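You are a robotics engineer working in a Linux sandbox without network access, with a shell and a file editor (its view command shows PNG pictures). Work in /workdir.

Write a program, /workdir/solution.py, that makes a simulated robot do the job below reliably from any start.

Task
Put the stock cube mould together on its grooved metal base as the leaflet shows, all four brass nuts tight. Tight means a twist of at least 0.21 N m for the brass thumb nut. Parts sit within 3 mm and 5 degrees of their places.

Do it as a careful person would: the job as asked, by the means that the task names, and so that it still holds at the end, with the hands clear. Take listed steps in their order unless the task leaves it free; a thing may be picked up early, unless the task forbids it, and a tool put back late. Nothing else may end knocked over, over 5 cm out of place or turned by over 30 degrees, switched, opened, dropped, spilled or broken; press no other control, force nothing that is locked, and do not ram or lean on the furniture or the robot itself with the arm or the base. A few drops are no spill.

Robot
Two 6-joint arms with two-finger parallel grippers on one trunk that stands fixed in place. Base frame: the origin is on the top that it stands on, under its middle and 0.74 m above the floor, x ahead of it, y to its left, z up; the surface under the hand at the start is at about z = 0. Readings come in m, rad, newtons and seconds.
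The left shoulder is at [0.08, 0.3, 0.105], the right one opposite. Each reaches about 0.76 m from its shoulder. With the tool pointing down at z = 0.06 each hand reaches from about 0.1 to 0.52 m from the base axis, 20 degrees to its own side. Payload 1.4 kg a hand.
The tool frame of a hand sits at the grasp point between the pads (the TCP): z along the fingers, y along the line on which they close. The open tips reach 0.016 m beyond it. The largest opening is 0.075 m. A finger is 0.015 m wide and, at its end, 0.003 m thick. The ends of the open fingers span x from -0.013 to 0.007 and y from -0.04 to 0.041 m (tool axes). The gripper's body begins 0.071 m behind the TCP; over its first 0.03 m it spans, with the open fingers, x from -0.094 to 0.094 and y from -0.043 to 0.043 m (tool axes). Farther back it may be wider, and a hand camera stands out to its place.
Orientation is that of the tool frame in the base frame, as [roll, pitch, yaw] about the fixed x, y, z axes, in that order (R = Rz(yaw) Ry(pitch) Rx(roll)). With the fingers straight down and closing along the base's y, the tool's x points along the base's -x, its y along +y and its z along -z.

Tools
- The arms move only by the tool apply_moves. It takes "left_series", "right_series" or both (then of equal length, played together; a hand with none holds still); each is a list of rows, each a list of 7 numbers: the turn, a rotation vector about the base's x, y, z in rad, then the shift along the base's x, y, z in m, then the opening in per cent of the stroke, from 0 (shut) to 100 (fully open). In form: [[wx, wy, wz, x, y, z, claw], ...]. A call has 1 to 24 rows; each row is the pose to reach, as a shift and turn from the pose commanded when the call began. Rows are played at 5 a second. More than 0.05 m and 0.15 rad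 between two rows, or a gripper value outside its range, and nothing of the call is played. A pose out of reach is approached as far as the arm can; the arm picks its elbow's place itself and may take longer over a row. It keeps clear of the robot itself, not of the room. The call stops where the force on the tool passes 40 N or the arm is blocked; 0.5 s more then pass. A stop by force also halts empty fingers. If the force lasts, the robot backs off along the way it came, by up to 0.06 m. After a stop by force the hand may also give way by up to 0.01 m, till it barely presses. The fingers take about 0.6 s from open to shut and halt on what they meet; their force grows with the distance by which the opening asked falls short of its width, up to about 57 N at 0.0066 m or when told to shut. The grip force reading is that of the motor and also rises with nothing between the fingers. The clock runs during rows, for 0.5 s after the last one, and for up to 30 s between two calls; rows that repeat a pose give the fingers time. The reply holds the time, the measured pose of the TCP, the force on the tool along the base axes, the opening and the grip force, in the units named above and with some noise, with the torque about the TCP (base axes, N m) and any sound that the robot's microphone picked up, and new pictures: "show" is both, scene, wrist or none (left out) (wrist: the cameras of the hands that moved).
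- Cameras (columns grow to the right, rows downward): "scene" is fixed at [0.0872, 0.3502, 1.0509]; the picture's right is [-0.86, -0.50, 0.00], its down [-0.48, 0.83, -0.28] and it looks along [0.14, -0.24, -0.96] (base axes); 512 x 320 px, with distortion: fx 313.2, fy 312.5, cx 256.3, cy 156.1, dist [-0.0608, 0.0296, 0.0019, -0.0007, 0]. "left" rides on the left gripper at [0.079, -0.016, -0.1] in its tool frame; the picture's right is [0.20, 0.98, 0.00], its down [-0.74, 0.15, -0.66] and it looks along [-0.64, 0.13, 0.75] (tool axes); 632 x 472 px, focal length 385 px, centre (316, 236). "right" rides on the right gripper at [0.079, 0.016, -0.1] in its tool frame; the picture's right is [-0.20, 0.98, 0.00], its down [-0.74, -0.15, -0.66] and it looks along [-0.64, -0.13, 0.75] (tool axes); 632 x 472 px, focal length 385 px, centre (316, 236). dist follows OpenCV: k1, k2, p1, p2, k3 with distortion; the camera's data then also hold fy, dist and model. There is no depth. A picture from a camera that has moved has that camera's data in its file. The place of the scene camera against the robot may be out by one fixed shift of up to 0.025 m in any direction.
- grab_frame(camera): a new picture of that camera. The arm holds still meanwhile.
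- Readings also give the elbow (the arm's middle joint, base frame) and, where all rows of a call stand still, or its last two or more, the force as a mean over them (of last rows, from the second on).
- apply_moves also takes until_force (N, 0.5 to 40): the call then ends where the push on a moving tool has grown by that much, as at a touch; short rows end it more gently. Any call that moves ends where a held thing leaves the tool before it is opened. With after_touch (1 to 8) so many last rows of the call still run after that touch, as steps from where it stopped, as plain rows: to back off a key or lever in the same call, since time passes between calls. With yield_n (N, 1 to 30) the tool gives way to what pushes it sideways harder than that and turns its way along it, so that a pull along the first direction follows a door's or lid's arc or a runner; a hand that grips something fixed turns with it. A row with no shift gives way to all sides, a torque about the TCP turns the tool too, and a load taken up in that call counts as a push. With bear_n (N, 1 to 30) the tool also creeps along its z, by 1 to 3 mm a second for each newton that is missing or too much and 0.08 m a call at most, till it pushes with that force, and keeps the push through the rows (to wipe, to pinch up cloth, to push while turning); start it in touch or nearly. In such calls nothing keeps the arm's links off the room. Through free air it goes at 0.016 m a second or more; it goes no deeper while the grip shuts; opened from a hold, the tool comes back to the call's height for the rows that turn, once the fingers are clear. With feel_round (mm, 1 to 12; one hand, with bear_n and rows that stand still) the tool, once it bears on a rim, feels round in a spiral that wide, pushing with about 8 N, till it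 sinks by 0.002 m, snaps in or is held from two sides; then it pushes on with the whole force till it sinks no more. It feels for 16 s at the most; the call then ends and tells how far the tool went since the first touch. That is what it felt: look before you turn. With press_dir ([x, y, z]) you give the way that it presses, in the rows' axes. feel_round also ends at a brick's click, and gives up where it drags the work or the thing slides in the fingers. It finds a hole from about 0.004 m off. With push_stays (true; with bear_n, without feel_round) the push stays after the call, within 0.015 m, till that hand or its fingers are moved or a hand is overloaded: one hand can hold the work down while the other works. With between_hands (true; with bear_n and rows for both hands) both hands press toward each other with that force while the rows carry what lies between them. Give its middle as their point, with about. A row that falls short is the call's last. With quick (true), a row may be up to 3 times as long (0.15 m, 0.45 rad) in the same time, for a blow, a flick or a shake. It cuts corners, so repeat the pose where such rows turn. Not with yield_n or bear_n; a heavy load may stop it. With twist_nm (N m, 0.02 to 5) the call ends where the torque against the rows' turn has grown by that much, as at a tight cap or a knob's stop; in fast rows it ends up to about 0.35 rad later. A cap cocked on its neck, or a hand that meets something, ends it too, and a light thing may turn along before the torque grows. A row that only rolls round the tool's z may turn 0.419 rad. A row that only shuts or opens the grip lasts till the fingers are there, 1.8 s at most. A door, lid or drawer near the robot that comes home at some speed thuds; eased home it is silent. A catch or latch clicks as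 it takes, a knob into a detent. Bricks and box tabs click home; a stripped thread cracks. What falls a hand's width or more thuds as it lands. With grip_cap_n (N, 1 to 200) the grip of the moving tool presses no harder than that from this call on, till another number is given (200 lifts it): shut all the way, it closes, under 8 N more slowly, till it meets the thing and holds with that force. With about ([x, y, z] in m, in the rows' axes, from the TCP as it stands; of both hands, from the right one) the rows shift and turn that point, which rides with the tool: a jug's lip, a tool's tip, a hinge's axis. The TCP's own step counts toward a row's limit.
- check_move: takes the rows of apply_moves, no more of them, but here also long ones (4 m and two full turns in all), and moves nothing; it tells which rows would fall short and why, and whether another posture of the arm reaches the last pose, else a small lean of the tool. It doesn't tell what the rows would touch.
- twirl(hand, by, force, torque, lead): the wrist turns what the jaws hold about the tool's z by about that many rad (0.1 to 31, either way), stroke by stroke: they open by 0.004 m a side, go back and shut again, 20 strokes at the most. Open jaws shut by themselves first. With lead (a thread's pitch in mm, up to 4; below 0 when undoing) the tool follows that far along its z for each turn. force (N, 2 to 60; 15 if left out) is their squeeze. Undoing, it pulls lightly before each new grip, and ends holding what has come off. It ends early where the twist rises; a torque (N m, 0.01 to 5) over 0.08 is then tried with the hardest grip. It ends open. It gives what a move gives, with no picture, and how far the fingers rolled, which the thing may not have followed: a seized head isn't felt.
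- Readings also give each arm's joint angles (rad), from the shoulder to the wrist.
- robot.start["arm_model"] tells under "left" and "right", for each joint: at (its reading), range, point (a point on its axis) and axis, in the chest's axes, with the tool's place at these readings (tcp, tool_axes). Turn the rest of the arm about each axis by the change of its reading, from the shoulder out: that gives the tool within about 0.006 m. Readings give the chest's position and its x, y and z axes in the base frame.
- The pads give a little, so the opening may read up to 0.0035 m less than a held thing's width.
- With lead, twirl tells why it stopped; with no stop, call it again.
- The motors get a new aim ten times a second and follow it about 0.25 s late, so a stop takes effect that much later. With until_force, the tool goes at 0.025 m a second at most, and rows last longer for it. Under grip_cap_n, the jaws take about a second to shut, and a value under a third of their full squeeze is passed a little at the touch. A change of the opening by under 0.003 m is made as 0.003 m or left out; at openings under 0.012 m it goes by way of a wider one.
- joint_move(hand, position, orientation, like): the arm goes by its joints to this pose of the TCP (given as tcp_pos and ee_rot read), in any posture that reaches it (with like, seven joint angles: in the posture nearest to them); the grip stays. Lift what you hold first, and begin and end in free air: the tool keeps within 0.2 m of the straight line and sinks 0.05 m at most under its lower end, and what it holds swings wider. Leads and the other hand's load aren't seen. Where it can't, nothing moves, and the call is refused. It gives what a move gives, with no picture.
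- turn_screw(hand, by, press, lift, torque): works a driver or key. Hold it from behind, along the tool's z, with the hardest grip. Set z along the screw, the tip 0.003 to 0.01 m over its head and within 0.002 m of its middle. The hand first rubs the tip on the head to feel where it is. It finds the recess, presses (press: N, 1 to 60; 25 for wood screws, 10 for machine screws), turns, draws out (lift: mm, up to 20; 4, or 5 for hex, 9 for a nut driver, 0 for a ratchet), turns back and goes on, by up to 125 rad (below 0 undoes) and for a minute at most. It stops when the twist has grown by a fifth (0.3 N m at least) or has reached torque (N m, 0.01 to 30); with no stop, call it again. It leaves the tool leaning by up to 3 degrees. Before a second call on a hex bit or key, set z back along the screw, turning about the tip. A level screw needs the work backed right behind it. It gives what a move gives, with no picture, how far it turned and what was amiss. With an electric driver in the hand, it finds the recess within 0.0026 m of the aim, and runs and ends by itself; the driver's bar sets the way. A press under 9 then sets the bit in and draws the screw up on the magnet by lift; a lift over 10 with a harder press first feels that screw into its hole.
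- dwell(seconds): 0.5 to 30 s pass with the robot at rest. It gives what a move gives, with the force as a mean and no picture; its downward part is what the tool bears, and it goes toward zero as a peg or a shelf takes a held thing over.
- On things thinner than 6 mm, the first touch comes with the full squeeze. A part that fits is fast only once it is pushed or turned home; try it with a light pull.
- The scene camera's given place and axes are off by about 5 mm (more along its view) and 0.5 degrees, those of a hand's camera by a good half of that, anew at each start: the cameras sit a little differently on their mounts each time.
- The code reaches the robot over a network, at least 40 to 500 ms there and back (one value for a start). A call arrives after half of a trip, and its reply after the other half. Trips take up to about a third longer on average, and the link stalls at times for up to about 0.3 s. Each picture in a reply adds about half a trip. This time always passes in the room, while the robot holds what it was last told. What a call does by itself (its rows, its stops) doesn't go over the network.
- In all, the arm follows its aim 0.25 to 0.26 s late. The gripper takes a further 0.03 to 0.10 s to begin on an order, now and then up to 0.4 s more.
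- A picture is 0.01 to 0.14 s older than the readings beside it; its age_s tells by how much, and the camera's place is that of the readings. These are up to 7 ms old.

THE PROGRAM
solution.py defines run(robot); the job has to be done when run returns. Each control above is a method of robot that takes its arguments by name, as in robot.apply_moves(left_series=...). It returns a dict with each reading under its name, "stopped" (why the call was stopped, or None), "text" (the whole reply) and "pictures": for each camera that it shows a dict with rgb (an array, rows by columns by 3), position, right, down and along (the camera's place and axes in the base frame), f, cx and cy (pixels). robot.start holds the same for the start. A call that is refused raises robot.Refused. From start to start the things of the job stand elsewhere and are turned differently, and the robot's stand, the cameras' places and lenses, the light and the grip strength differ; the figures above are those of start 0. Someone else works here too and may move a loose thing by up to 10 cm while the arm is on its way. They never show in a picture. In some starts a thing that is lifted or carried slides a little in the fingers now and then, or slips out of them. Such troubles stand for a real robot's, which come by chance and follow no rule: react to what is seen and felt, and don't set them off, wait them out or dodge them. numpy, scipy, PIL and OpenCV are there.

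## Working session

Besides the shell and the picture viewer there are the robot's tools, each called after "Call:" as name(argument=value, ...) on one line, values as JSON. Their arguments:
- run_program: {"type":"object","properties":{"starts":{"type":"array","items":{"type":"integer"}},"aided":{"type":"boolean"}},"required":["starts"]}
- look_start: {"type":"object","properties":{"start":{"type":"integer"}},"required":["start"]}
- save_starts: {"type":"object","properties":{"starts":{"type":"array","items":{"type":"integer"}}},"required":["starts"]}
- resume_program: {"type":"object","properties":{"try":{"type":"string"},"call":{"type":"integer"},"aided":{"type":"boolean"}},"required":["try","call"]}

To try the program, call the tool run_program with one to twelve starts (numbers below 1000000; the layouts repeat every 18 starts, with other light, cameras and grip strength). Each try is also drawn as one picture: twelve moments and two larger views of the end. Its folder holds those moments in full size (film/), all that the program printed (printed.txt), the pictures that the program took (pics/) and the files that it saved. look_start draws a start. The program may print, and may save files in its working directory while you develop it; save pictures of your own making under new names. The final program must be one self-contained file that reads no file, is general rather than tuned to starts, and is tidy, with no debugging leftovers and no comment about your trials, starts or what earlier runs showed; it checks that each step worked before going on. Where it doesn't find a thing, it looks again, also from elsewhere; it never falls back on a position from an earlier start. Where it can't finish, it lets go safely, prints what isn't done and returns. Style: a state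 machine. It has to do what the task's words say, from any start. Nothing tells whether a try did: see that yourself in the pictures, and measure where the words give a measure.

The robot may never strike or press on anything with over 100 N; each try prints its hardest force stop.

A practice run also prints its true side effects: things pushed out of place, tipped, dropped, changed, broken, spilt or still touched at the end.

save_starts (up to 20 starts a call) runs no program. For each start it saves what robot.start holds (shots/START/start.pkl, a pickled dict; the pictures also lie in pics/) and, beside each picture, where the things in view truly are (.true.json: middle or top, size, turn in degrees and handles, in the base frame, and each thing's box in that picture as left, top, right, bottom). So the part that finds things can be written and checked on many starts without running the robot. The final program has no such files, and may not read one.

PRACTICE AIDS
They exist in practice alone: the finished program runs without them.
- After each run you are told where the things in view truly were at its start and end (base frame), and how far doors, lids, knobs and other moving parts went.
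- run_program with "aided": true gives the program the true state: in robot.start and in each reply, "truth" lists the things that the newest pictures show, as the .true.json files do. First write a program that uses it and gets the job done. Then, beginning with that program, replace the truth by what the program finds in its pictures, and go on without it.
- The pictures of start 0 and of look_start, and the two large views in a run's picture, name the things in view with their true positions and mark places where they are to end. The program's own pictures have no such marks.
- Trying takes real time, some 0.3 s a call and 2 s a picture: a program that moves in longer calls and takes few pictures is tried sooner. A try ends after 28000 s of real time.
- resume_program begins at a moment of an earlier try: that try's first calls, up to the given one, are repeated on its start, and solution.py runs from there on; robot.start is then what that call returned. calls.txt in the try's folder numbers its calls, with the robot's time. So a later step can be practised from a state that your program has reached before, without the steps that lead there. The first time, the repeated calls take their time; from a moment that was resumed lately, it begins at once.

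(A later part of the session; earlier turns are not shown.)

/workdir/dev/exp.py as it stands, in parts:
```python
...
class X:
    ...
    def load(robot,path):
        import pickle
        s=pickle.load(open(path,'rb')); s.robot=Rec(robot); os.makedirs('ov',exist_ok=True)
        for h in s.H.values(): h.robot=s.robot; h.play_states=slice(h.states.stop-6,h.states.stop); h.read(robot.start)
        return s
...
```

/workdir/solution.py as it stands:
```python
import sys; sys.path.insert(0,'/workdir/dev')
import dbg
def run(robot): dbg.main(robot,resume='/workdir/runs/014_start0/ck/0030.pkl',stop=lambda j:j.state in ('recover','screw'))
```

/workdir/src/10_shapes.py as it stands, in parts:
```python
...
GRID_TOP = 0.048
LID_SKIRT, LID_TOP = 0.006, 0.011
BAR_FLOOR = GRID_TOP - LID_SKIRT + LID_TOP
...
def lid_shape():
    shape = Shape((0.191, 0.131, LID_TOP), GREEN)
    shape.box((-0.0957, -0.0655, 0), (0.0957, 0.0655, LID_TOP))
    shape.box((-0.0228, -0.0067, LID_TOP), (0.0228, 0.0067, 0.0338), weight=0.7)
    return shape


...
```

```bash
cd /workdir && cat dev/dbg.py dev/mk.sh dev/rec.py dev/mont.py dev/dv.py dev/build.py; nproc; ls runs; ls runs/015_start0 | head -30
```

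```text
"""Development wrapper round Job: logging, overlays, checkpoints."""
from dv import *
import core, os, pickle, time, sys, traceback
from rec import Rec
np.set_printoptions(precision=1,suppress=True,linewidth=220)
mm=lambda v:np.asarray(v)*1000
class G: job=None; f=None; off=0; ov=True; stop=None; t0=time.time()
def log(*a):
    print(f'[{G.job.robot._n-1+G.off}]',*a,file=G.f); G.f.flush()
def name(p): return f'{p.kind}#{p.belief.parts.index(p)}' if p in p.belief.parts else 'fingers'
def truth(part,reply):
    ts=[u for u in reply.get('truth') or [] if part.kind.split()[0] in u['name'] and part.kind.split()[-1] in u['name']]
    if not ts or part.root().local is None: return ''
    c=apply(part.pose(),EZ*part.shape.size[2]/2); t=min(ts,key=lambda u:np.linalg.norm(np.array(u['centre'])-c))
    if np.linalg.norm(np.array(t['centre'])-c)>0.04: return ''
    b=[u for u in reply['truth'] if u['name']=='mould base']
    if b: G.base=flat(*b[0]['centre'][:2],0,np.radians(b[0]['yaw']))
    r=mm(apply(inverse(G.base),t['centre'])) if hasattr(G,'base') else ''
    return f"TRUTH {t['centre']} inbase {r} yaw {t['yaw']} tilt {t['tilt']} {t['foot_top_z']}"
_learn=Belief.learn
def learn(s,picture,camera,parts):
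    m=_learn(s,picture,camera,parts); G.ms.append(m); return m
Belief.learn=learn
_obs=Belief.observe
def observe(s,picture,camera,parts,need,doubts=()):
    G.ms=[]; t=time.time(); r=_obs(s,picture,camera,parts,need,doubts); h=camera.parent
    txt=' | '.join(' '.join('%s%d:%.2f'%(g[0].kind[0] if g[0].kind else 'f',*(lambda x:(x.points,x.edges))(Match.of([m[p] for p in g]))) for g in need) for m in G.ms)
    log('   obs',h.side[0],'OK' if r else 'FAIL',txt,f'{time.time()-t:.1f}s','F',h.force,'op',round(h.opening*1000,1))
    if G.ov:
        n=G.job.robot._n-1+G.off; cv2.imwrite(f'ov/{n:04d}.jpg',overlay(s,picture,camera,parts,scale=1.5)[:580])
    j=G.job
    if h.held and j.target is not None and j.state=='place':
        log('      rel',mm(twist_of(inverse(where(j.target))@h.held.pose())),truth(h.held,h.reply))
    return r
Belief.observe=observe
def wrapm(cls,n,after):
    f=getattr(cls,n)
    def g(s,*a,**k):
        t=time.time(); r=f(s,*a,**k); after(s,r,time.time()-t,*a,**k); return r
    setattr(cls,n,g)
wrapm(Bench,'travel',lambda s,r,t,h,goal:log('  travel',h.side,mm(h.miss(goal))))
wrapm(Hand,'go',lambda s,r,t,goal,*a,**k:log('  go',mm(s.miss(goal)),'F',s.force))
wrapm(Hand,'settle',lambda s,r,t,goal,*a,**k:r and log('  settle',r,mm(s.miss(goal))))
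wrapm(Hand,'open_to',lambda s,r,t,w,*a,**k:log('  open',w,'->',s.opening,s.grip_force,'F',s.force,'T',mm(s.torque)))
def traced(s,r,t,poses,**k):
    if 'pushes' in k or 'speed' in k: log('  trace',mm(s.miss(poses[-1])),'F',s.force,'T',mm(s.torque),truth(s.held,s.reply) if s.held else '')
wrapm(Hand,'trace',traced)
wrapm(Planner,'plan',lambda s,r,t,*a:log('PLAN',r and (float(round(r.cost,2)),r.hand.side,name(r.part),'tilt',float(round(np.pi-tilt_of(r.grip),2)),mm(r.grip[:3,3]),'seat' if r.target.seat else 'RELAY',mm(r.target.local[:3,3])),f'{t:.1f}s'))
wrapm(Planner,'strokes',lambda s,r,t,*a:log('STROKES',r[0].side,'tilt',round(np.pi-tilt_of(r[1]),2),'span',round(np.ptp(r[2]),2),f'{t:.1f}s'))
wrapm(Bench,'inspect',lambda s,r,t,h,p,tg:log('INSPECT',name(p),r,mm(twist_of(inverse(tg.local)@G.last_local.get(p,p.local))),truth(p,h.reply)))
wrapm(Bench,'confirm',lambda s,r,t,h,pic,kind,place:log('  confirm',kind,mm(place[:2,3]),[mm(p.local[:2,3]) for p in s.things[kind] if p.local is not None]))
G.last_local={}
_sight=Bench.sight
def sight(s,hand,*a,**k):
    r=_sight(s,hand,*a,**k)
    for p in k.get('alone',()):
        G.last_local[p]=p.local
        if G.job.state=='screw': log('      nut',mm(p.local[:3,3]),truth(p,hand.reply))
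    return r
Bench.sight=sight
def checkpoint(j):
    r=j.robot; holders=[j,j.bench,*j.bench.hands]; keep=[h.reply for h in j.bench.hands]; tr=getattr(j,'trouble',None); j.trouble=None
    for o in holders: o.robot=None
    for h in j.bench.hands: h.reply=None
    pickle.dump(j,open(f'ck/{r._n-1+G.off:04d}.pkl','wb'))
    for o in holders: o.robot=r
    for h,k in zip(j.bench.hands,keep): h.reply=k
    j.trouble=tr
class Stop(Exception): pass
def stated(n):
    f=getattr(Job,n)
    def g(s):
        log('STATE',n,f'{time.time()-G.t0:.0f}s')
        if n!='recover': checkpoint(s)
        if G.stop and G.stop(s): raise Stop()
        try: return f(s)
        except (Setback,s.robot.Refused) as e: log('SETBACK',e); raise
    setattr(Job,n,g)
for n in [n for n,f in vars(Job).items() if callable(f) and f.__code__.co_argcount==1 and n not in('run',)]: stated(n)
def begin(robot,resume=None,stop=None,ov=True):
    for d in ('ov','ck'): os.makedirs(d,exist_ok=True)
    G.f=open('dbg.txt','w'); G.stop=stop; G.ov=ov; r=Rec(robot)
    if resume:
        j=pickle.load(open(resume,'rb')); G.off=int(os.path.basename(resume)[:4])
        for o in [j,j.bench,*j.bench.hands]: o.robot=r
        for h in j.bench.hands: h.reply=robot.start
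        for p in j.bench.belief.parts: p.shape=SHAPES[p.kind]
    else: j=Job(r)
    G.job=j; return j
def main(robot,**k):
    j=begin(robot,**k)
    try: j.run()
    except Stop: print('stopped by dev')
#!/bin/bash
# usage: mk.sh 'stop expression' [checkpoint file] ; writes the dev solution.py
cd /workdir; python3 dev/build.py
R=None; [ -n "$2" ] && R="'/workdir/runs/$2'"
cat > solution.py <<F
import sys; sys.path.insert(0,'/workdir/dev')
import dbg
def run(robot): dbg.main(robot,resume=$R,stop=lambda j:$1)
F
"""Development wrapper: logs every call and reply to log.pkl (pictures as files)."""
import pickle, time, cv2, os, numpy as np
class Rec:
    def __init__(s,robot):
        s._r=robot; s.Refused=robot.Refused; s.start=robot.start; s._n=0; s._f=open('log.pkl','wb'); os.makedirs('im',exist_ok=True)
        s._log('start',{},robot.start,0)
    def _log(s,name,kw,r,dt):
        r=dict(r); pics={}
        for c,p in (r.get('pictures') or {}).items():
            p=dict(p); f=f'im/{s._n:04d}_{c}.png'; cv2.imwrite(f,p.pop('rgb')[:,:,::-1],[cv2.IMWRITE_PNG_COMPRESSION,1]); p['file']=f; pics[c]=p
        r['pictures']=pics
        pickle.dump((s._n,name,kw,r,dt),s._f); s._f.flush(); s._n+=1
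    def note(s,tag,**kw):
        pickle.dump((s._n-1,'note',dict(tag=tag,**kw),{},0),s._f); s._f.flush()
    def __getattr__(s,name):
        def call(**kw):
            t=time.time()
            try: r=getattr(s._r,name)(**kw)
            except s.Refused as e:
                s._log(name,kw,{'refused':str(e)},time.time()-t); raise
            s._log(name,kw,r,time.time()-t); return r
        return call
def load(d):
    out=[]
    with open(d+'/log.pkl','rb') as f:
        while True:
            try: out.append(pickle.load(f))
            except EOFError: break
    return out
def picture(d,p):
    p=dict(p); p['rgb']=cv2.imread(d+'/'+p['file'])[:,:,::-1].copy(); return p
import cv2, numpy as np, sys
# usage: mont.py out cols scale [r] files...
out,cols,scale=sys.argv[1],int(sys.argv[2]),float(sys.argv[3]); fs=sys.argv[4:]
rot=False
if fs[0]=='r': rot=True; fs=fs[1:]
ims=[]
for f in fs:
    im=cv2.imread(f)
    if rot: im=im[::-1,::-1].copy()
    im=cv2.resize(im,None,fx=scale,fy=scale,interpolation=cv2.INTER_CUBIC if scale>1 else cv2.INTER_AREA)
    cv2.putText(im,f.split('/')[-1][:-4],(4,14),0,0.5,(0,255,255),1); ims.append(im)
h=max(i.shape[0] for i in ims); w=max(i.shape[1] for i in ims)
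ims=[cv2.copyMakeBorder(i,0,h-i.shape[0],0,w-i.shape[1],0) for i in ims]
while len(ims)%cols: ims.append(np.zeros_like(ims[0]))
cv2.imwrite(out,np.vstack([np.hstack(ims[r:r+cols]) for r in range(0,len(ims),cols)]))
"""development drawing"""
from core import *
def overlay(belief,picture,camera,parts,gain=1.5,scale=2):
    im=np.clip(picture.rgb[:,:,::-1].astype('f')*gain,0,255).astype(np.uint8)
    im[picture.free==0]=(im[picture.free==0]*0.7+np.array([40,0,0])).astype('uint8')
    im=cv2.resize(im,None,fx=scale,fy=scale,interpolation=cv2.INTER_CUBIC)
    if parts:
        f=Fit(belief,picture,camera,parts,np.zeros(STATES)); P,_=f.placed(np.array(f.seen))
        for p in picture.pixels(P):
            if picture.lookup(picture.free,p[None])[0]: cv2.circle(im,tuple((((p+.5)*scale-.5)*16).astype(int)),int(9*scale),(0,0,255),-1,cv2.LINE_AA,4)
    return im
def sheet(ims,cols,out,scale=1.0):
    ims=[cv2.resize(i,None,fx=scale,fy=scale,interpolation=cv2.INTER_AREA) for i in ims]
    h=max(i.shape[0] for i in ims); w=max(i.shape[1] for i in ims)
    ims=[cv2.copyMakeBorder(i,0,h-i.shape[0],0,w-i.shape[1],0) for i in ims]
    while len(ims)%cols: ims.append(ims[0]*0)
    cv2.imwrite(out,np.vstack([np.hstack(ims[r:r+cols]) for r in range(0,len(ims),cols)]))
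def from_truth(belief,things,dev=(0.001,0.01)):
    names={'mould base':'base','mould lid':'lid','clamp bar':'bar','brass thumb nut':'nut'}; d={}
    for t in things: d.setdefault(t['name'],[]).append(flat(t['centre'][0],t['centre'][1],0,np.radians(t['yaw'])))
    out={}
    for n,k in names.items():
        for T in d.get(n,[]):
            p=belief.part(k); p.put(None,T,lying(*dev)); out.setdefault(k,[]).append(p)
    for n in ('long','cross'):
        Ts=d[n+' slat']; T=Ts[0].copy(); T[:3,3]=np.mean([t[:3,3] for t in Ts],0)
        r=belief.part(n+' rack'); r.put(None,T,lying(*dev)); out[r.kind]=[r]
        for y in r.shape.slots:
            p=belief.part(n+' slat'); p.put(r,flat(0,y,RACK_FLOOR),spread((.0005,.0003,.0001),(.015,.001,.002))); out.setdefault(p.kind,[]).append(p)
    return out
def plot(x,y,title='',w=420,h=300,line=False):
    x,y=np.asarray(x,float),np.asarray(y,float); im=np.full((h,w,3),255,np.uint8)
    X=lambda v:(40+(v-x.min())/(np.ptp(x)+1e-9)*(w-50)); Y=lambda v:(h-20-(v-y.min())/(np.ptp(y)+1e-9)*(h-45))
    cv2.line(im,(int(X(0)),0),(int(X(0)),h),(200,200,200)); cv2.line(im,(0,int(Y(0))),(w,int(Y(0))),(200,200,200))
    P=np.c_[X(x),Y(y)].astype(np.int32)
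    if line: cv2.polylines(im,[P],False,(0,150,0))
    for p in P: cv2.circle(im,tuple(map(int,p)),2,(200,0,0),-1)
    for t,p in ((title,(60,14)),(f'{y.max():.3g}',(0,28)),(f'{y.min():.3g}',(0,h-20)),(f'{x.min():.3g}',(40,h-4)),(f'{x.max():.3g}',(w-45,h-4))): cv2.putText(im,t,p,0,.42,(0,0,0))
    return im
import glob,sys
src=''.join(open(f).read() for f in sorted(glob.glob('/workdir/src/*.py')))
open('/workdir/dev/core.py','w').write(src)
2
002_start1
003_start0
004_start0
005_start1
006_start0
007_start0
008_start0
009_start0
010_start0
011_start0
012_start0
013_start0
013_start1
013_start2
013_start3
013_start4
013_start5
013_start6
013_start7
013_start8
014_start0
014_start7
015_start0
calls.txt
ck
dbg.txt
film
film.png
im
log.pkl
ov
pics
printed.txt
solution.py
```

```bash
cd /workdir && grep -E "INSPECT|SETBACK|PLAN" runs/015_start0/dbg.txt | cut -c1-220; python3 - <<'E'
import json
t=json.load(open('/workdir/shots/0/pics/000_scene.true.json')) if False else None
import glob
f=glob.glob('/workdir/shots/0/**/*scene*.true.json',recursive=True)[0]
t=json.load(open(f))
t=t if isinstance(t,list) else t.get('things',t)
seen=set()
for u in t:
    if u['name'] in seen: continue
    seen.add(u['name']); print({k:v for k,v in u.items() if k!='box'})
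E
```

```text
[51] INSPECT long slat#10 True [-0.1 -0.1  0.2  0.5 -1.   1.1] TRUTH [0.416, 0.11, 0.03] inbase [ 0.1 45.2 30. ] yaw 85.0 tilt 0 [0.012, 0.048]
[51] PLAN (0.26, 'left', 'long slat#11', 'tilt', 0.0, array([ 0.,  0., 36.]), 'seat', array([  0., -15.,  12.])) 0.2s
[73] INSPECT long slat#11 True [-0.1 -0.1  0.2 -2.5 -1.1  0. ] TRUTH [0.386, 0.113, 0.03] inbase [-0.3 15.  30. ] yaw 85.0 tilt 0 [0.012, 0.048]
[73] PLAN (0.25, 'left', 'long slat#12', 'tilt', 0.0, array([ 0.,  0., 36.]), 'seat', array([ 0., 15., 12.])) 0.1s
[95] INSPECT long slat#12 True [-0.   0.1  0.2 -3.9 -0.3 -1.2] TRUTH [0.356, 0.115, 0.03] inbase [  0.3 -15.   30. ] yaw 85.0 tilt 0 [0.012, 0.048]
[95] PLAN (0.27, 'left', 'long slat#13', 'tilt', 0.0, array([ 0.,  0., 36.]), 'seat', array([ 0., 45., 12.])) 0.1s
[116] INSPECT long slat#13 True [-0.3  0.2  0.1 -2.7 -0.6 -1.3] TRUTH [0.326, 0.118, 0.03] inbase [ -0.1 -45.2  30. ] yaw 85.0 tilt 0 [0.012, 0.048]
[116] PLAN (0.72, 'left', 'cross slat#14', 'tilt', 0.1, array([-3.6,  0. , 34.9]), 'seat', array([-75.,   0.,  20.])) 0.3s
[140] INSPECT cross slat#14 True [ 0.2  0.1 -0.1 -0.9  4.1 -0. ] TRUTH [0.365, 0.039, 0.034] inbase [75.2  0.6 34. ] yaw -5.0 tilt 0 [0.02, 0.048]
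[140] PLAN (0.71, 'left', 'cross slat#15', 'tilt', 0.1, array([-3.6,  0. , 34.9]), 'seat', array([-45.,   0.,  20.])) 0.2s
[165] INSPECT cross slat#15 True [ 0.2  0.2  0.3  6.2  1.9 -0.5] TRUTH [0.367, 0.07, 0.034] inbase [44.2 -0.1 34. ] yaw -5.0 tilt 0 [0.02, 0.048]
[165] PLAN (0.72, 'left', 'cross slat#16', 'tilt', 0.1, array([-3.6,  0. , 34.9]), 'seat', array([-15.,   0.,  20.])) 0.2s
[188] INSPECT cross slat#16 True [ 0.3  0.2  0.3  3.1  2.  -0.5] TRUTH [0.37, 0.099, 0.034] inbase [15.   0.3 34. ] yaw -5.0 tilt 0 [0.02, 0.048]
[188] PLAN (0.72, 'left', 'cross slat#17', 'tilt', 0.1, array([-3.6,  0. , 34.9]), 'seat', array([15.,  0., 20.])) 0.1s
[207] INSPECT cross slat#17 True [ 0.2 -0.2  0.3  1.1  0.1  3.7] TRUTH [0.372, 0.129, 0.034] inbase [-15.   -0.3  34. ] yaw -5.0 tilt 0 [0.02, 0.048]
[207] PLAN (0.73, 'left', 'cross slat#18', 'tilt', 0.1, array([-3.6,  0. , 34.9]), 'seat', array([45.,  0., 20.])) 0.1s
[235] INSPECT cross slat#18 True [ 0.5 -0.1  0.4  2.7  2.5  2.3] TRUTH [0.375, 0.159, 0.034] inbase [-45.2   0.1  34. ] yaw -5.0 tilt 0 [0.02, 0.048]
[235] PLAN (0.74, 'left', 'cross slat#19', 'tilt', 0.1, array([-3.6,  0. , 34.9]), 'seat', array([75.,  0., 20.])) 0.1s
[260] INSPECT cross slat#19 True [0.3 0.7 0.1 7.1 3.4 1.4] TRUTH [0.376, 0.19, 0.034] inbase [-76.1  -1.6  34. ] yaw -5.0 tilt 0 [0.02, 0.048]
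[260] PLAN (0.63, 'right', 'lid#1', 'tilt', 0.5, array([-7.7,  0. , 30. ]), 'seat', array([ 0.,  0., 42.])) 0.1s
[295] INSPECT lid#1 True [ 0.3  0.5 -0.7  6.7 -3.1 -5.6] TRUTH [0.369, 0.113, 0.059] inbase [ 1.2 -1.9 59. ] yaw -95.0 tilt 0 [0.041, 0.076]
[295] PLAN (0.94, 'left', 'bar#4', 'tilt', 0.3, array([-4.7,  0. , 19.3]), 'seat', array([60.,  0., 53.])) 0.3s
[326] INSPECT bar#4 True [-0.2  0.3  1.4  5.5  7.5 -0.1] TRUTH [0.375, 0.174, 0.06] inbase [-60.1  -1.2  60. ] yaw -5.0 tilt 0 [0.054, 0.066]
[326] PLAN (1.08, 'right', 'bar#5', 'tilt', 0.4, array([-6.2,  0. , 18.7]), 'seat', array([-60.,   0.,  53.])) 0.1s
[355] INSPECT bar#5 True [ 0.2  0.2  0.7 -1.9 -2.9  6.3] TRUTH [0.367, 0.055, 0.06] inbase [59.1  1.2 60. ] yaw -5.0 tilt 0 [0.054, 0.066]
[355] PLAN (0.18, 'left', 'nut#6', 'tilt', 0.0, array([ 0.,  0., 21.]), 'seat', array([60., 80., 73.])) 0.8s
[382] INSPECT nut#6 True [-0.1 -0.4  0.1  3.8 -3.5 -0. ] 
[382] PLAN (0.21, 'left', 'nut#7', 'tilt', 0.0, array([ 0.,  0., 21.]), 'seat', array([-60.,  80.,  73.])) 0.6s
[406] INSPECT nut#7 True [-0.2 -0.4  0.1  4.5 -2.9  0. ] 
[406] PLAN (0.38, 'left', 'nut#8', 'tilt', 0.3, array([-4.7,  0. , 20.3]), 'seat', array([ 60., -80.,  73.])) 0.3s
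[430] INSPECT nut#8 True [-0.3 -0.2 -0.1  5.7 -3.9  0. ] TRUTH [0.455, 0.167, 0.081] inbase [-60.1  79.1  81. ] yaw -39.0 tilt 0 [0.073, 0.089]
[436] PLAN (1.29, 'left', 'nut#9', 'tilt', 0.3, array([-4.7,  0. , 20.3]), 'seat', array([-60., -80.,  73.])) 0.1s
[461] INSPECT nut#9 True [-0.6 -0.  -0.   3.3 -5.3  0. ] TRUTH [0.445, 0.048, 0.081] inbase [59.3 79.5 81. ] yaw -86.0 tilt 0 [0.073, 0.089]
{'name': 'mould base', 'centre': [0.371, 0.114, 0.039], 'size': [0.22, 0.19, 0.078], 'yaw': -95.0, 'tilt': 0, 'foot_top_z': [0.0, 0.078]}
{'name': 'long slat', 'centre': [0.19, 0.41, 0.025], 'size': [0.18, 0.005, 0.036], 'yaw': -126.0, 'tilt': 0, 'foot_top_z': [0.007, 0.043]}
{'name': 'cross slat', 'centre': [0.451, 0.484, 0.021], 'size': [0.12, 0.005, 0.028], 'yaw': 2.0, 'tilt': 0, 'foot_top_z': [0.007, 0.035]}
{'name': 'mould lid', 'centre': [0.409, -0.16, 0.018], 'size': [0.191, 0.131, 0.035], 'yaw': -89.0, 'tilt': 0, 'foot_top_z': [0.0, 0.035]}
{'name': 'clamp bar', 'centre': [0.272, -0.346, 0.006], 'size': [0.19, 0.024, 0.012], 'yaw': -10.0, 'tilt': 0, 'foot_top_z': [0.0, 0.012]}
{'name': 'brass thumb nut', 'centre': [0.508, 0.071, 0.008], 'size': [0.028, 0.028, 0.016], 'yaw': -82.0, 'tilt': 0, 'foot_top_z': [0.0, 0.016]}
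```

```bash
cd /workdir && grep -n -A14 "PLAN.*lid#1" runs/015_start0/dbg.txt | cut -c1-150 | head -20; ls runs/015_start0/im | awk -F_ '$1>=262 && $1<=300' | tr '\n' ' '
```

```text
292:[260] PLAN (0.63, 'right', 'lid#1', 'tilt', 0.5, array([-7.7,  0. , 30. ]), 'seat', array([ 0.,  0., 42.])) 0.1s
293-[260] STATE pick 489s
294-[261]   travel left [ -0.8  -0.7  -1.7 -10.9   3.8  -4.1]
295-[263]   travel right [  3.5  -6.   -1.4  15.1   0.8 -16.6]
296-[264]    obs r OK l122:0.77 0.4s F [-0.3 -0.6 -0.1] op 33.8
297-[265]   go [-3.   1.9 -0.5 -2.8  4.  10.5] F [0.3 0.3 0.8]
298-[266]    obs r OK l119:0.71 0.1s F [-0.3  0.5  0.4] op 33.8
299-[269]   settle 3 [  2.6  -0.1   1.6   2.2 -22.1   0.3]
300-[270]    obs r OK l113:0.71 0.1s F [1.  0.2 0.5] op 33.8
301-[271]   settle 1 [  1.4  -1.3   0.9   1.4 -17.9   0.9]
302-[272]   go [-3.5 -2.  -0.4 -5.3 11.9 -1.8] F [2.9 1.2 2. ]
303-[273]    obs r OK l117:0.74 0.1s F [2.2 0.3 2.4] op 33.8
304-[275]   settle 2 [ 1.3  0.3  0.1  1.2  2.1 -1.6]
305-[276]    obs r OK l116:0.73 0.1s F [ 0.   0.6 -0.4] op 33.8
306-[277]   open 0 -> 0.0155 57.4 F [-0.1  0.9  0.1] T [  20. -170.    0.]
0265_right.png 0271_left.png 0273_left.png 0275_left.png 0277_left.png 0279_left.png 0282_left.png 0284_left.png 0286_left.png 0290_left.png 0296_left.png 0300_right.png 
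```

```bash
cd /workdir && python3 dev/mont.py /tmp/a.png 2 1 runs/015_start0/ov/0264.jpg runs/015_start0/ov/0273.jpg runs/015_start0/ov/0295.jpg runs/015_start0/ov/0461.jpg
```

```text
(no output)
```

View /tmp/a.png

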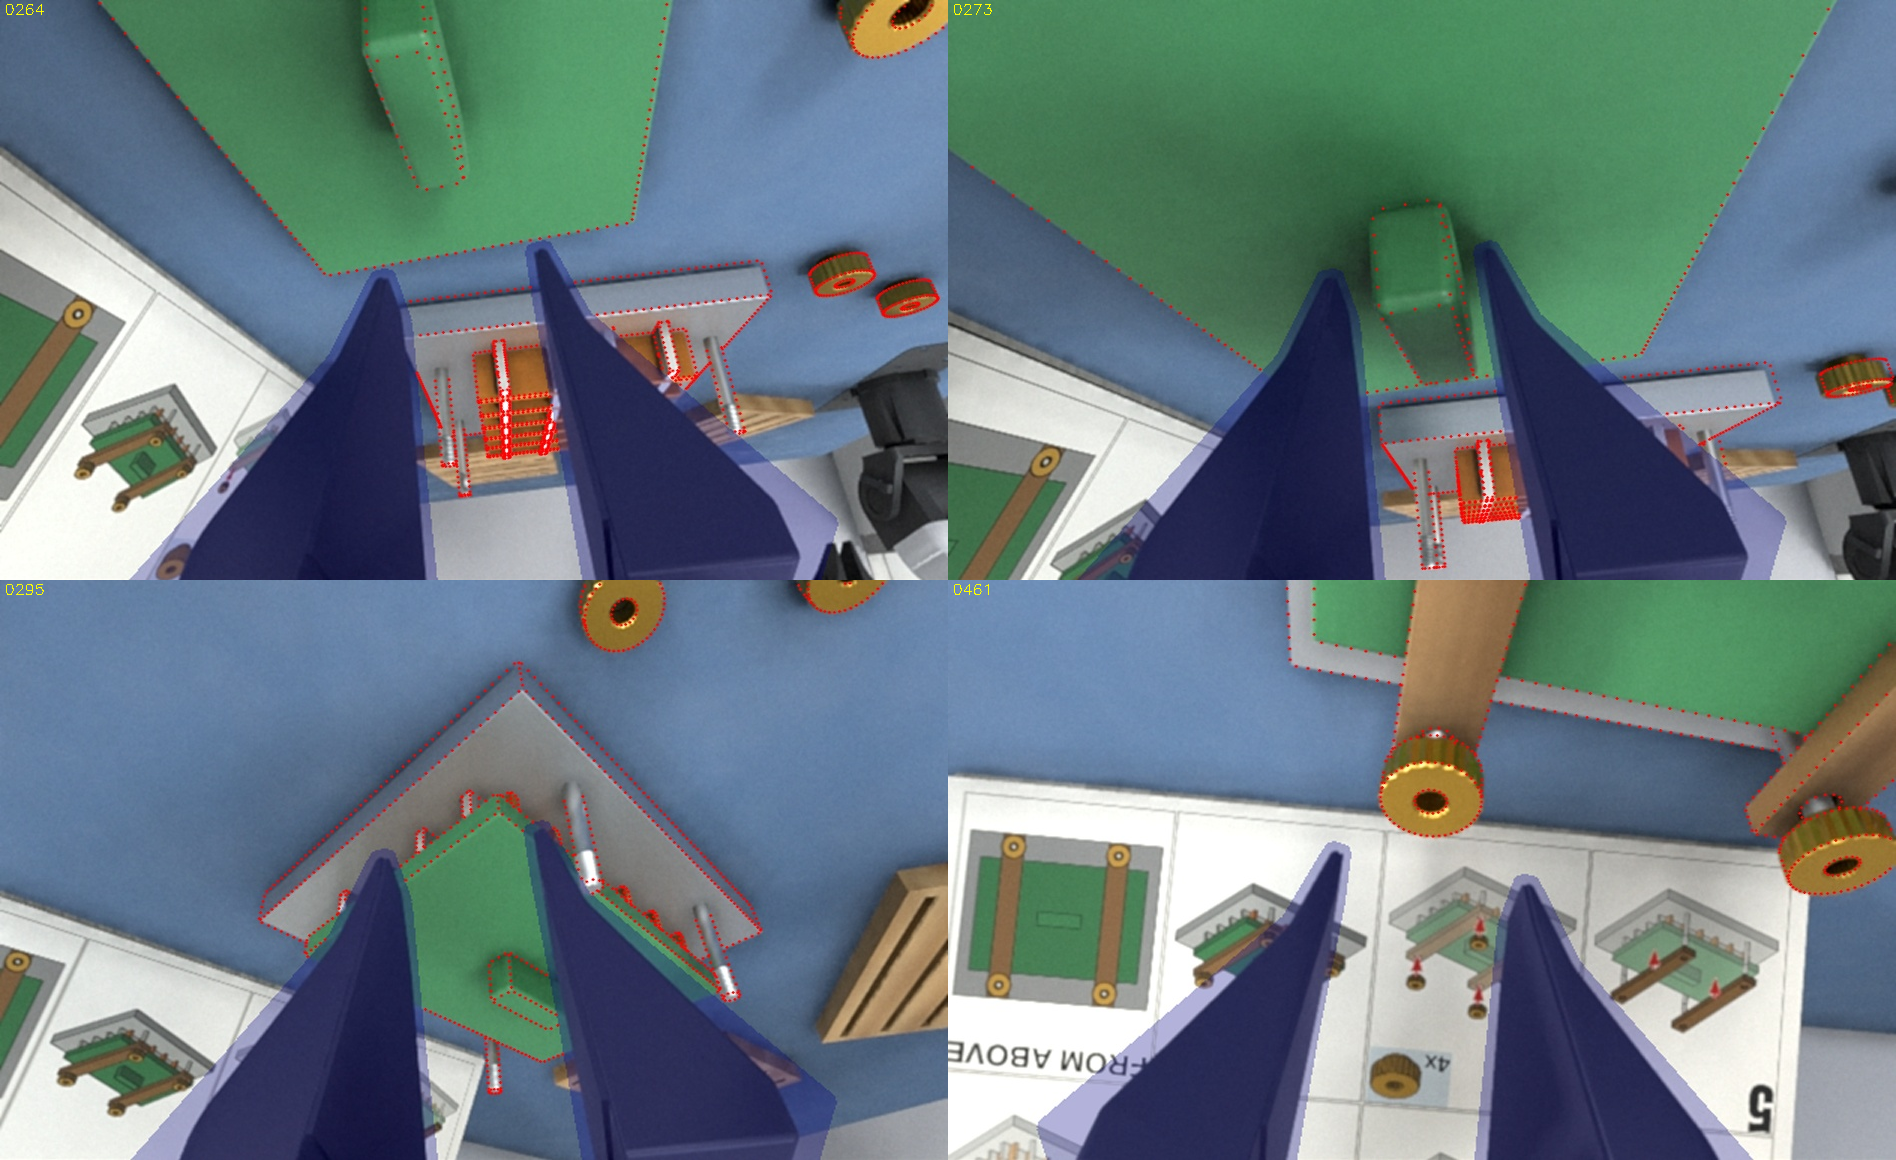

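```bash
cd /workdir && python3 - <<'E'
import cv2,numpy as np
a=cv2.imread('runs/015_start0/ov/0295.jpg')[180:460,380:760]
b=cv2.imread('runs/015_start0/im/0265_right.png'); b=cv2.resize(np.clip(b*1.5,0,255).astype('uint8'),None,fx=1.5,fy=1.5,interpolation=cv2.INTER_CUBIC)[180:460,380:760]
cv2.imwrite('/tmp/a.png',cv2.resize(np.hstack([a,b]),None,fx=2.4,fy=2.4,interpolation=cv2.INTER_CUBIC))
E
```

```text
(no output)
```

View /tmp/a.png

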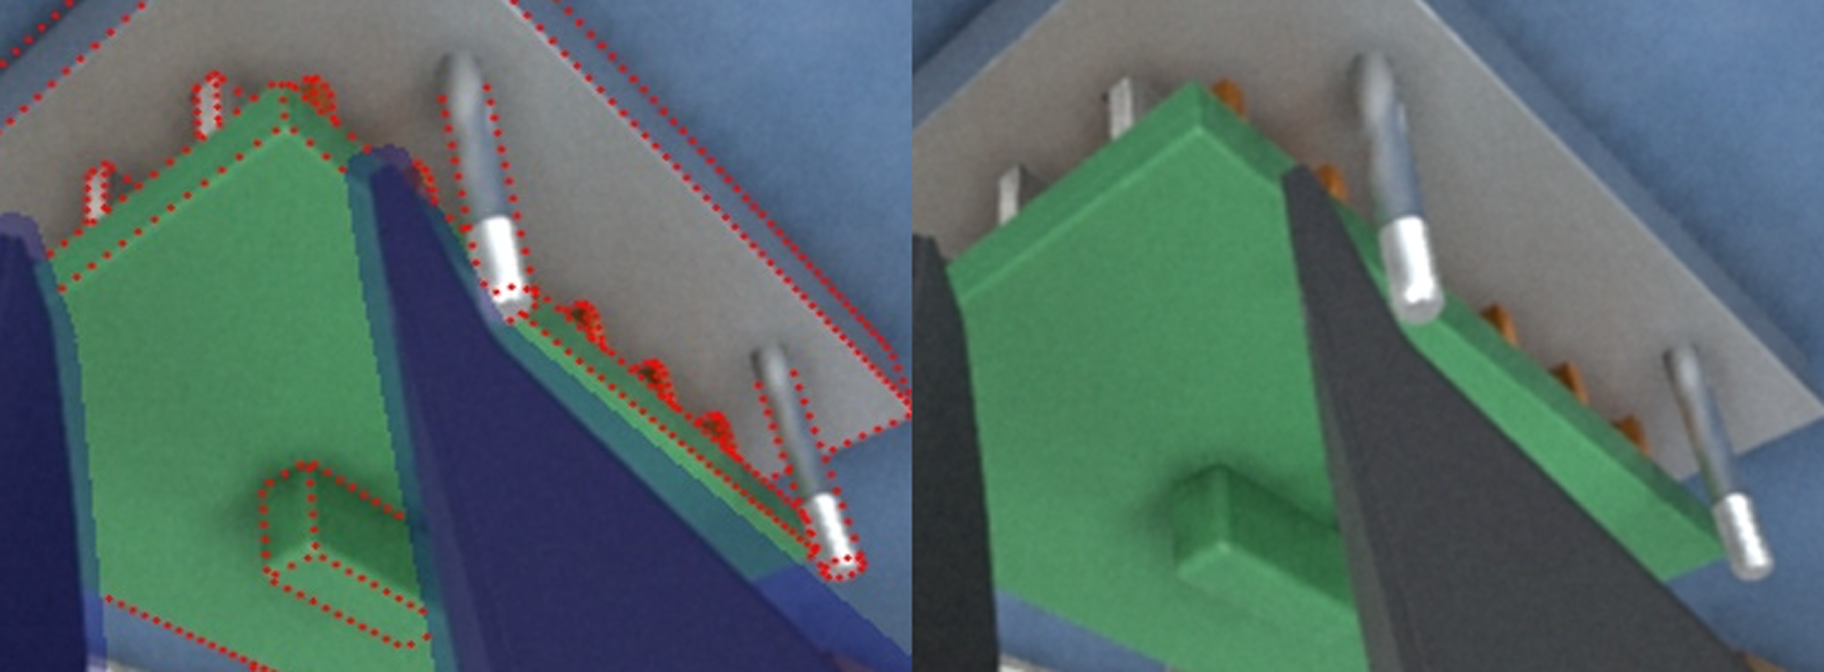

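```bash
cd /workdir && sed -i 's/^LID_SKIRT, LID_TOP = 0.006, 0.011/LID_SKIRT, LID_TOP = 0.007, 0.013/; s/(0.0957, 0.0655, LID_TOP))/(0.0955, 0.0655, LID_TOP - 0.0005))/; s/shape.box((-0.0957, -0.0655, 0)/shape.box((-0.0955, -0.0655, 0)/; s/(0.0228, 0.0067, 0.0338)/(0.0228, 0.0067, 0.0345)/' src/10_shapes.py && grep -n "LID_TOP" src/*.py && dev/mk.sh "j.state=='recover' or len(j.tight)>=1" 015_start0/ck/0461.pkl && cat solution.py
```

```text
src/10_shapes.py:13:LID_SKIRT, LID_TOP = 0.007, 0.013
src/10_shapes.py:14:BAR_FLOOR = GRID_TOP - LID_SKIRT + LID_TOP
src/10_shapes.py:168:    shape = Shape((0.191, 0.131, LID_TOP), GREEN)
src/10_shapes.py:169:    shape.box((-0.0955, -0.0655, 0), (0.0955, 0.0655, LID_TOP - 0.0005))
src/10_shapes.py:170:    shape.box((-0.0228, -0.0067, LID_TOP), (0.0228, 0.0067, 0.0345), weight=0.7)
import sys; sys.path.insert(0,'/workdir/dev')
import dbg
def run(robot): dbg.main(robot,resume='/workdir/runs/015_start0/ck/0461.pkl',stop=lambda j:j.state=='recover' or len(j.tight)>=1)
```

Call:
resume_program(try="015_start0", call=461, aided=true)

```text
start 0: the program ran to its end; ended at 715 s after 2 calls; force stops 2, the hardest at 49 N; side effects: none; picture: runs/016_start0/film.png
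truly, at the start (base frame, m): mould base middle [0.371, 0.114, 0.039], turned -95.0 degrees; long slat middle [0.19, 0.41, 0.025], turned -126.0 degrees; long slat middle [0.214, 0.392, 0.025], turned -126.0 degrees; long slat middle [0.238, 0.375, 0.025], turned -126.0 degrees; long slat middle [0.263, 0.357, 0.025], turned -126.0 degrees; cross slat middle [0.451, 0.484, 0.021], turned 2.0 degrees; cross slat middle [0.452, 0.452, 0.021], turned 2.0 degrees; cross slat middle [0.454, 0.421, 0.021], turned 2.0 degrees; cross slat middle [0.455, 0.389, 0.021], turned 2.0 degrees; cross slat middle [0.456, 0.357, 0.021], turned 2.0 degrees; cross slat middle [0.457, 0.325, 0.021], turned 2.0 degrees; mould lid middle [0.409, -0.16, 0.018], turned -89.0 degrees; clamp bar middle [0.272, -0.346, 0.006], turned -10.0 degrees; clamp bar middle [0.157, -0.202, 0.006], turned -84.0 degrees; brass thumb nut middle [0.508, 0.071, 0.008], turned -82.0 degrees; brass thumb nut middle [0.281, -0.148, 0.008], turned -86.0 degrees
truly, at the end (base frame, m): mould base middle [0.419, 0.186, 0.047], turned -120.0 degrees; cross slat middle [0.451, 0.485, 0.021], turned 2.0 degrees; cross slat middle [0.452, 0.453, 0.021], turned 2.0 degrees; cross slat middle [0.454, 0.421, 0.021], turned 2.0 degrees; cross slat middle [0.455, 0.39, 0.021], turned 2.0 degrees; cross slat middle [0.459, 0.285, 0.003], turned -6.0 degrees; mould lid middle [0.415, 0.186, 0.067], turned -118.0 degrees; clamp bar middle [0.373, 0.114, 0.064], turned -48.0 degrees; clamp bar middle [0.157, -0.202, 0.006], turned -84.0 degrees; brass thumb nut middle [0.508, 0.071, 0.008], turned -82.0 degrees; brass thumb nut middle [0.281, -0.148, 0.008], turned -86.0 degrees; brass thumb nut middle [0.226, 0.021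, 0.008], turned 176.0 degrees; thumb knob middle [0.133, -0.59, 0.023], turned -90.0 degrees; handle post middle [0.193, -0.59, 0.056], turned -90.0 degrees; peg board middle [0.163, -0.59, 0.015], turned -90.0 degrees; sesame oil cruet middle [0.123, -0.672, 0.044], turned -90.0 degrees
screw: the nut doesn't show on its stud
stopped by dev
```

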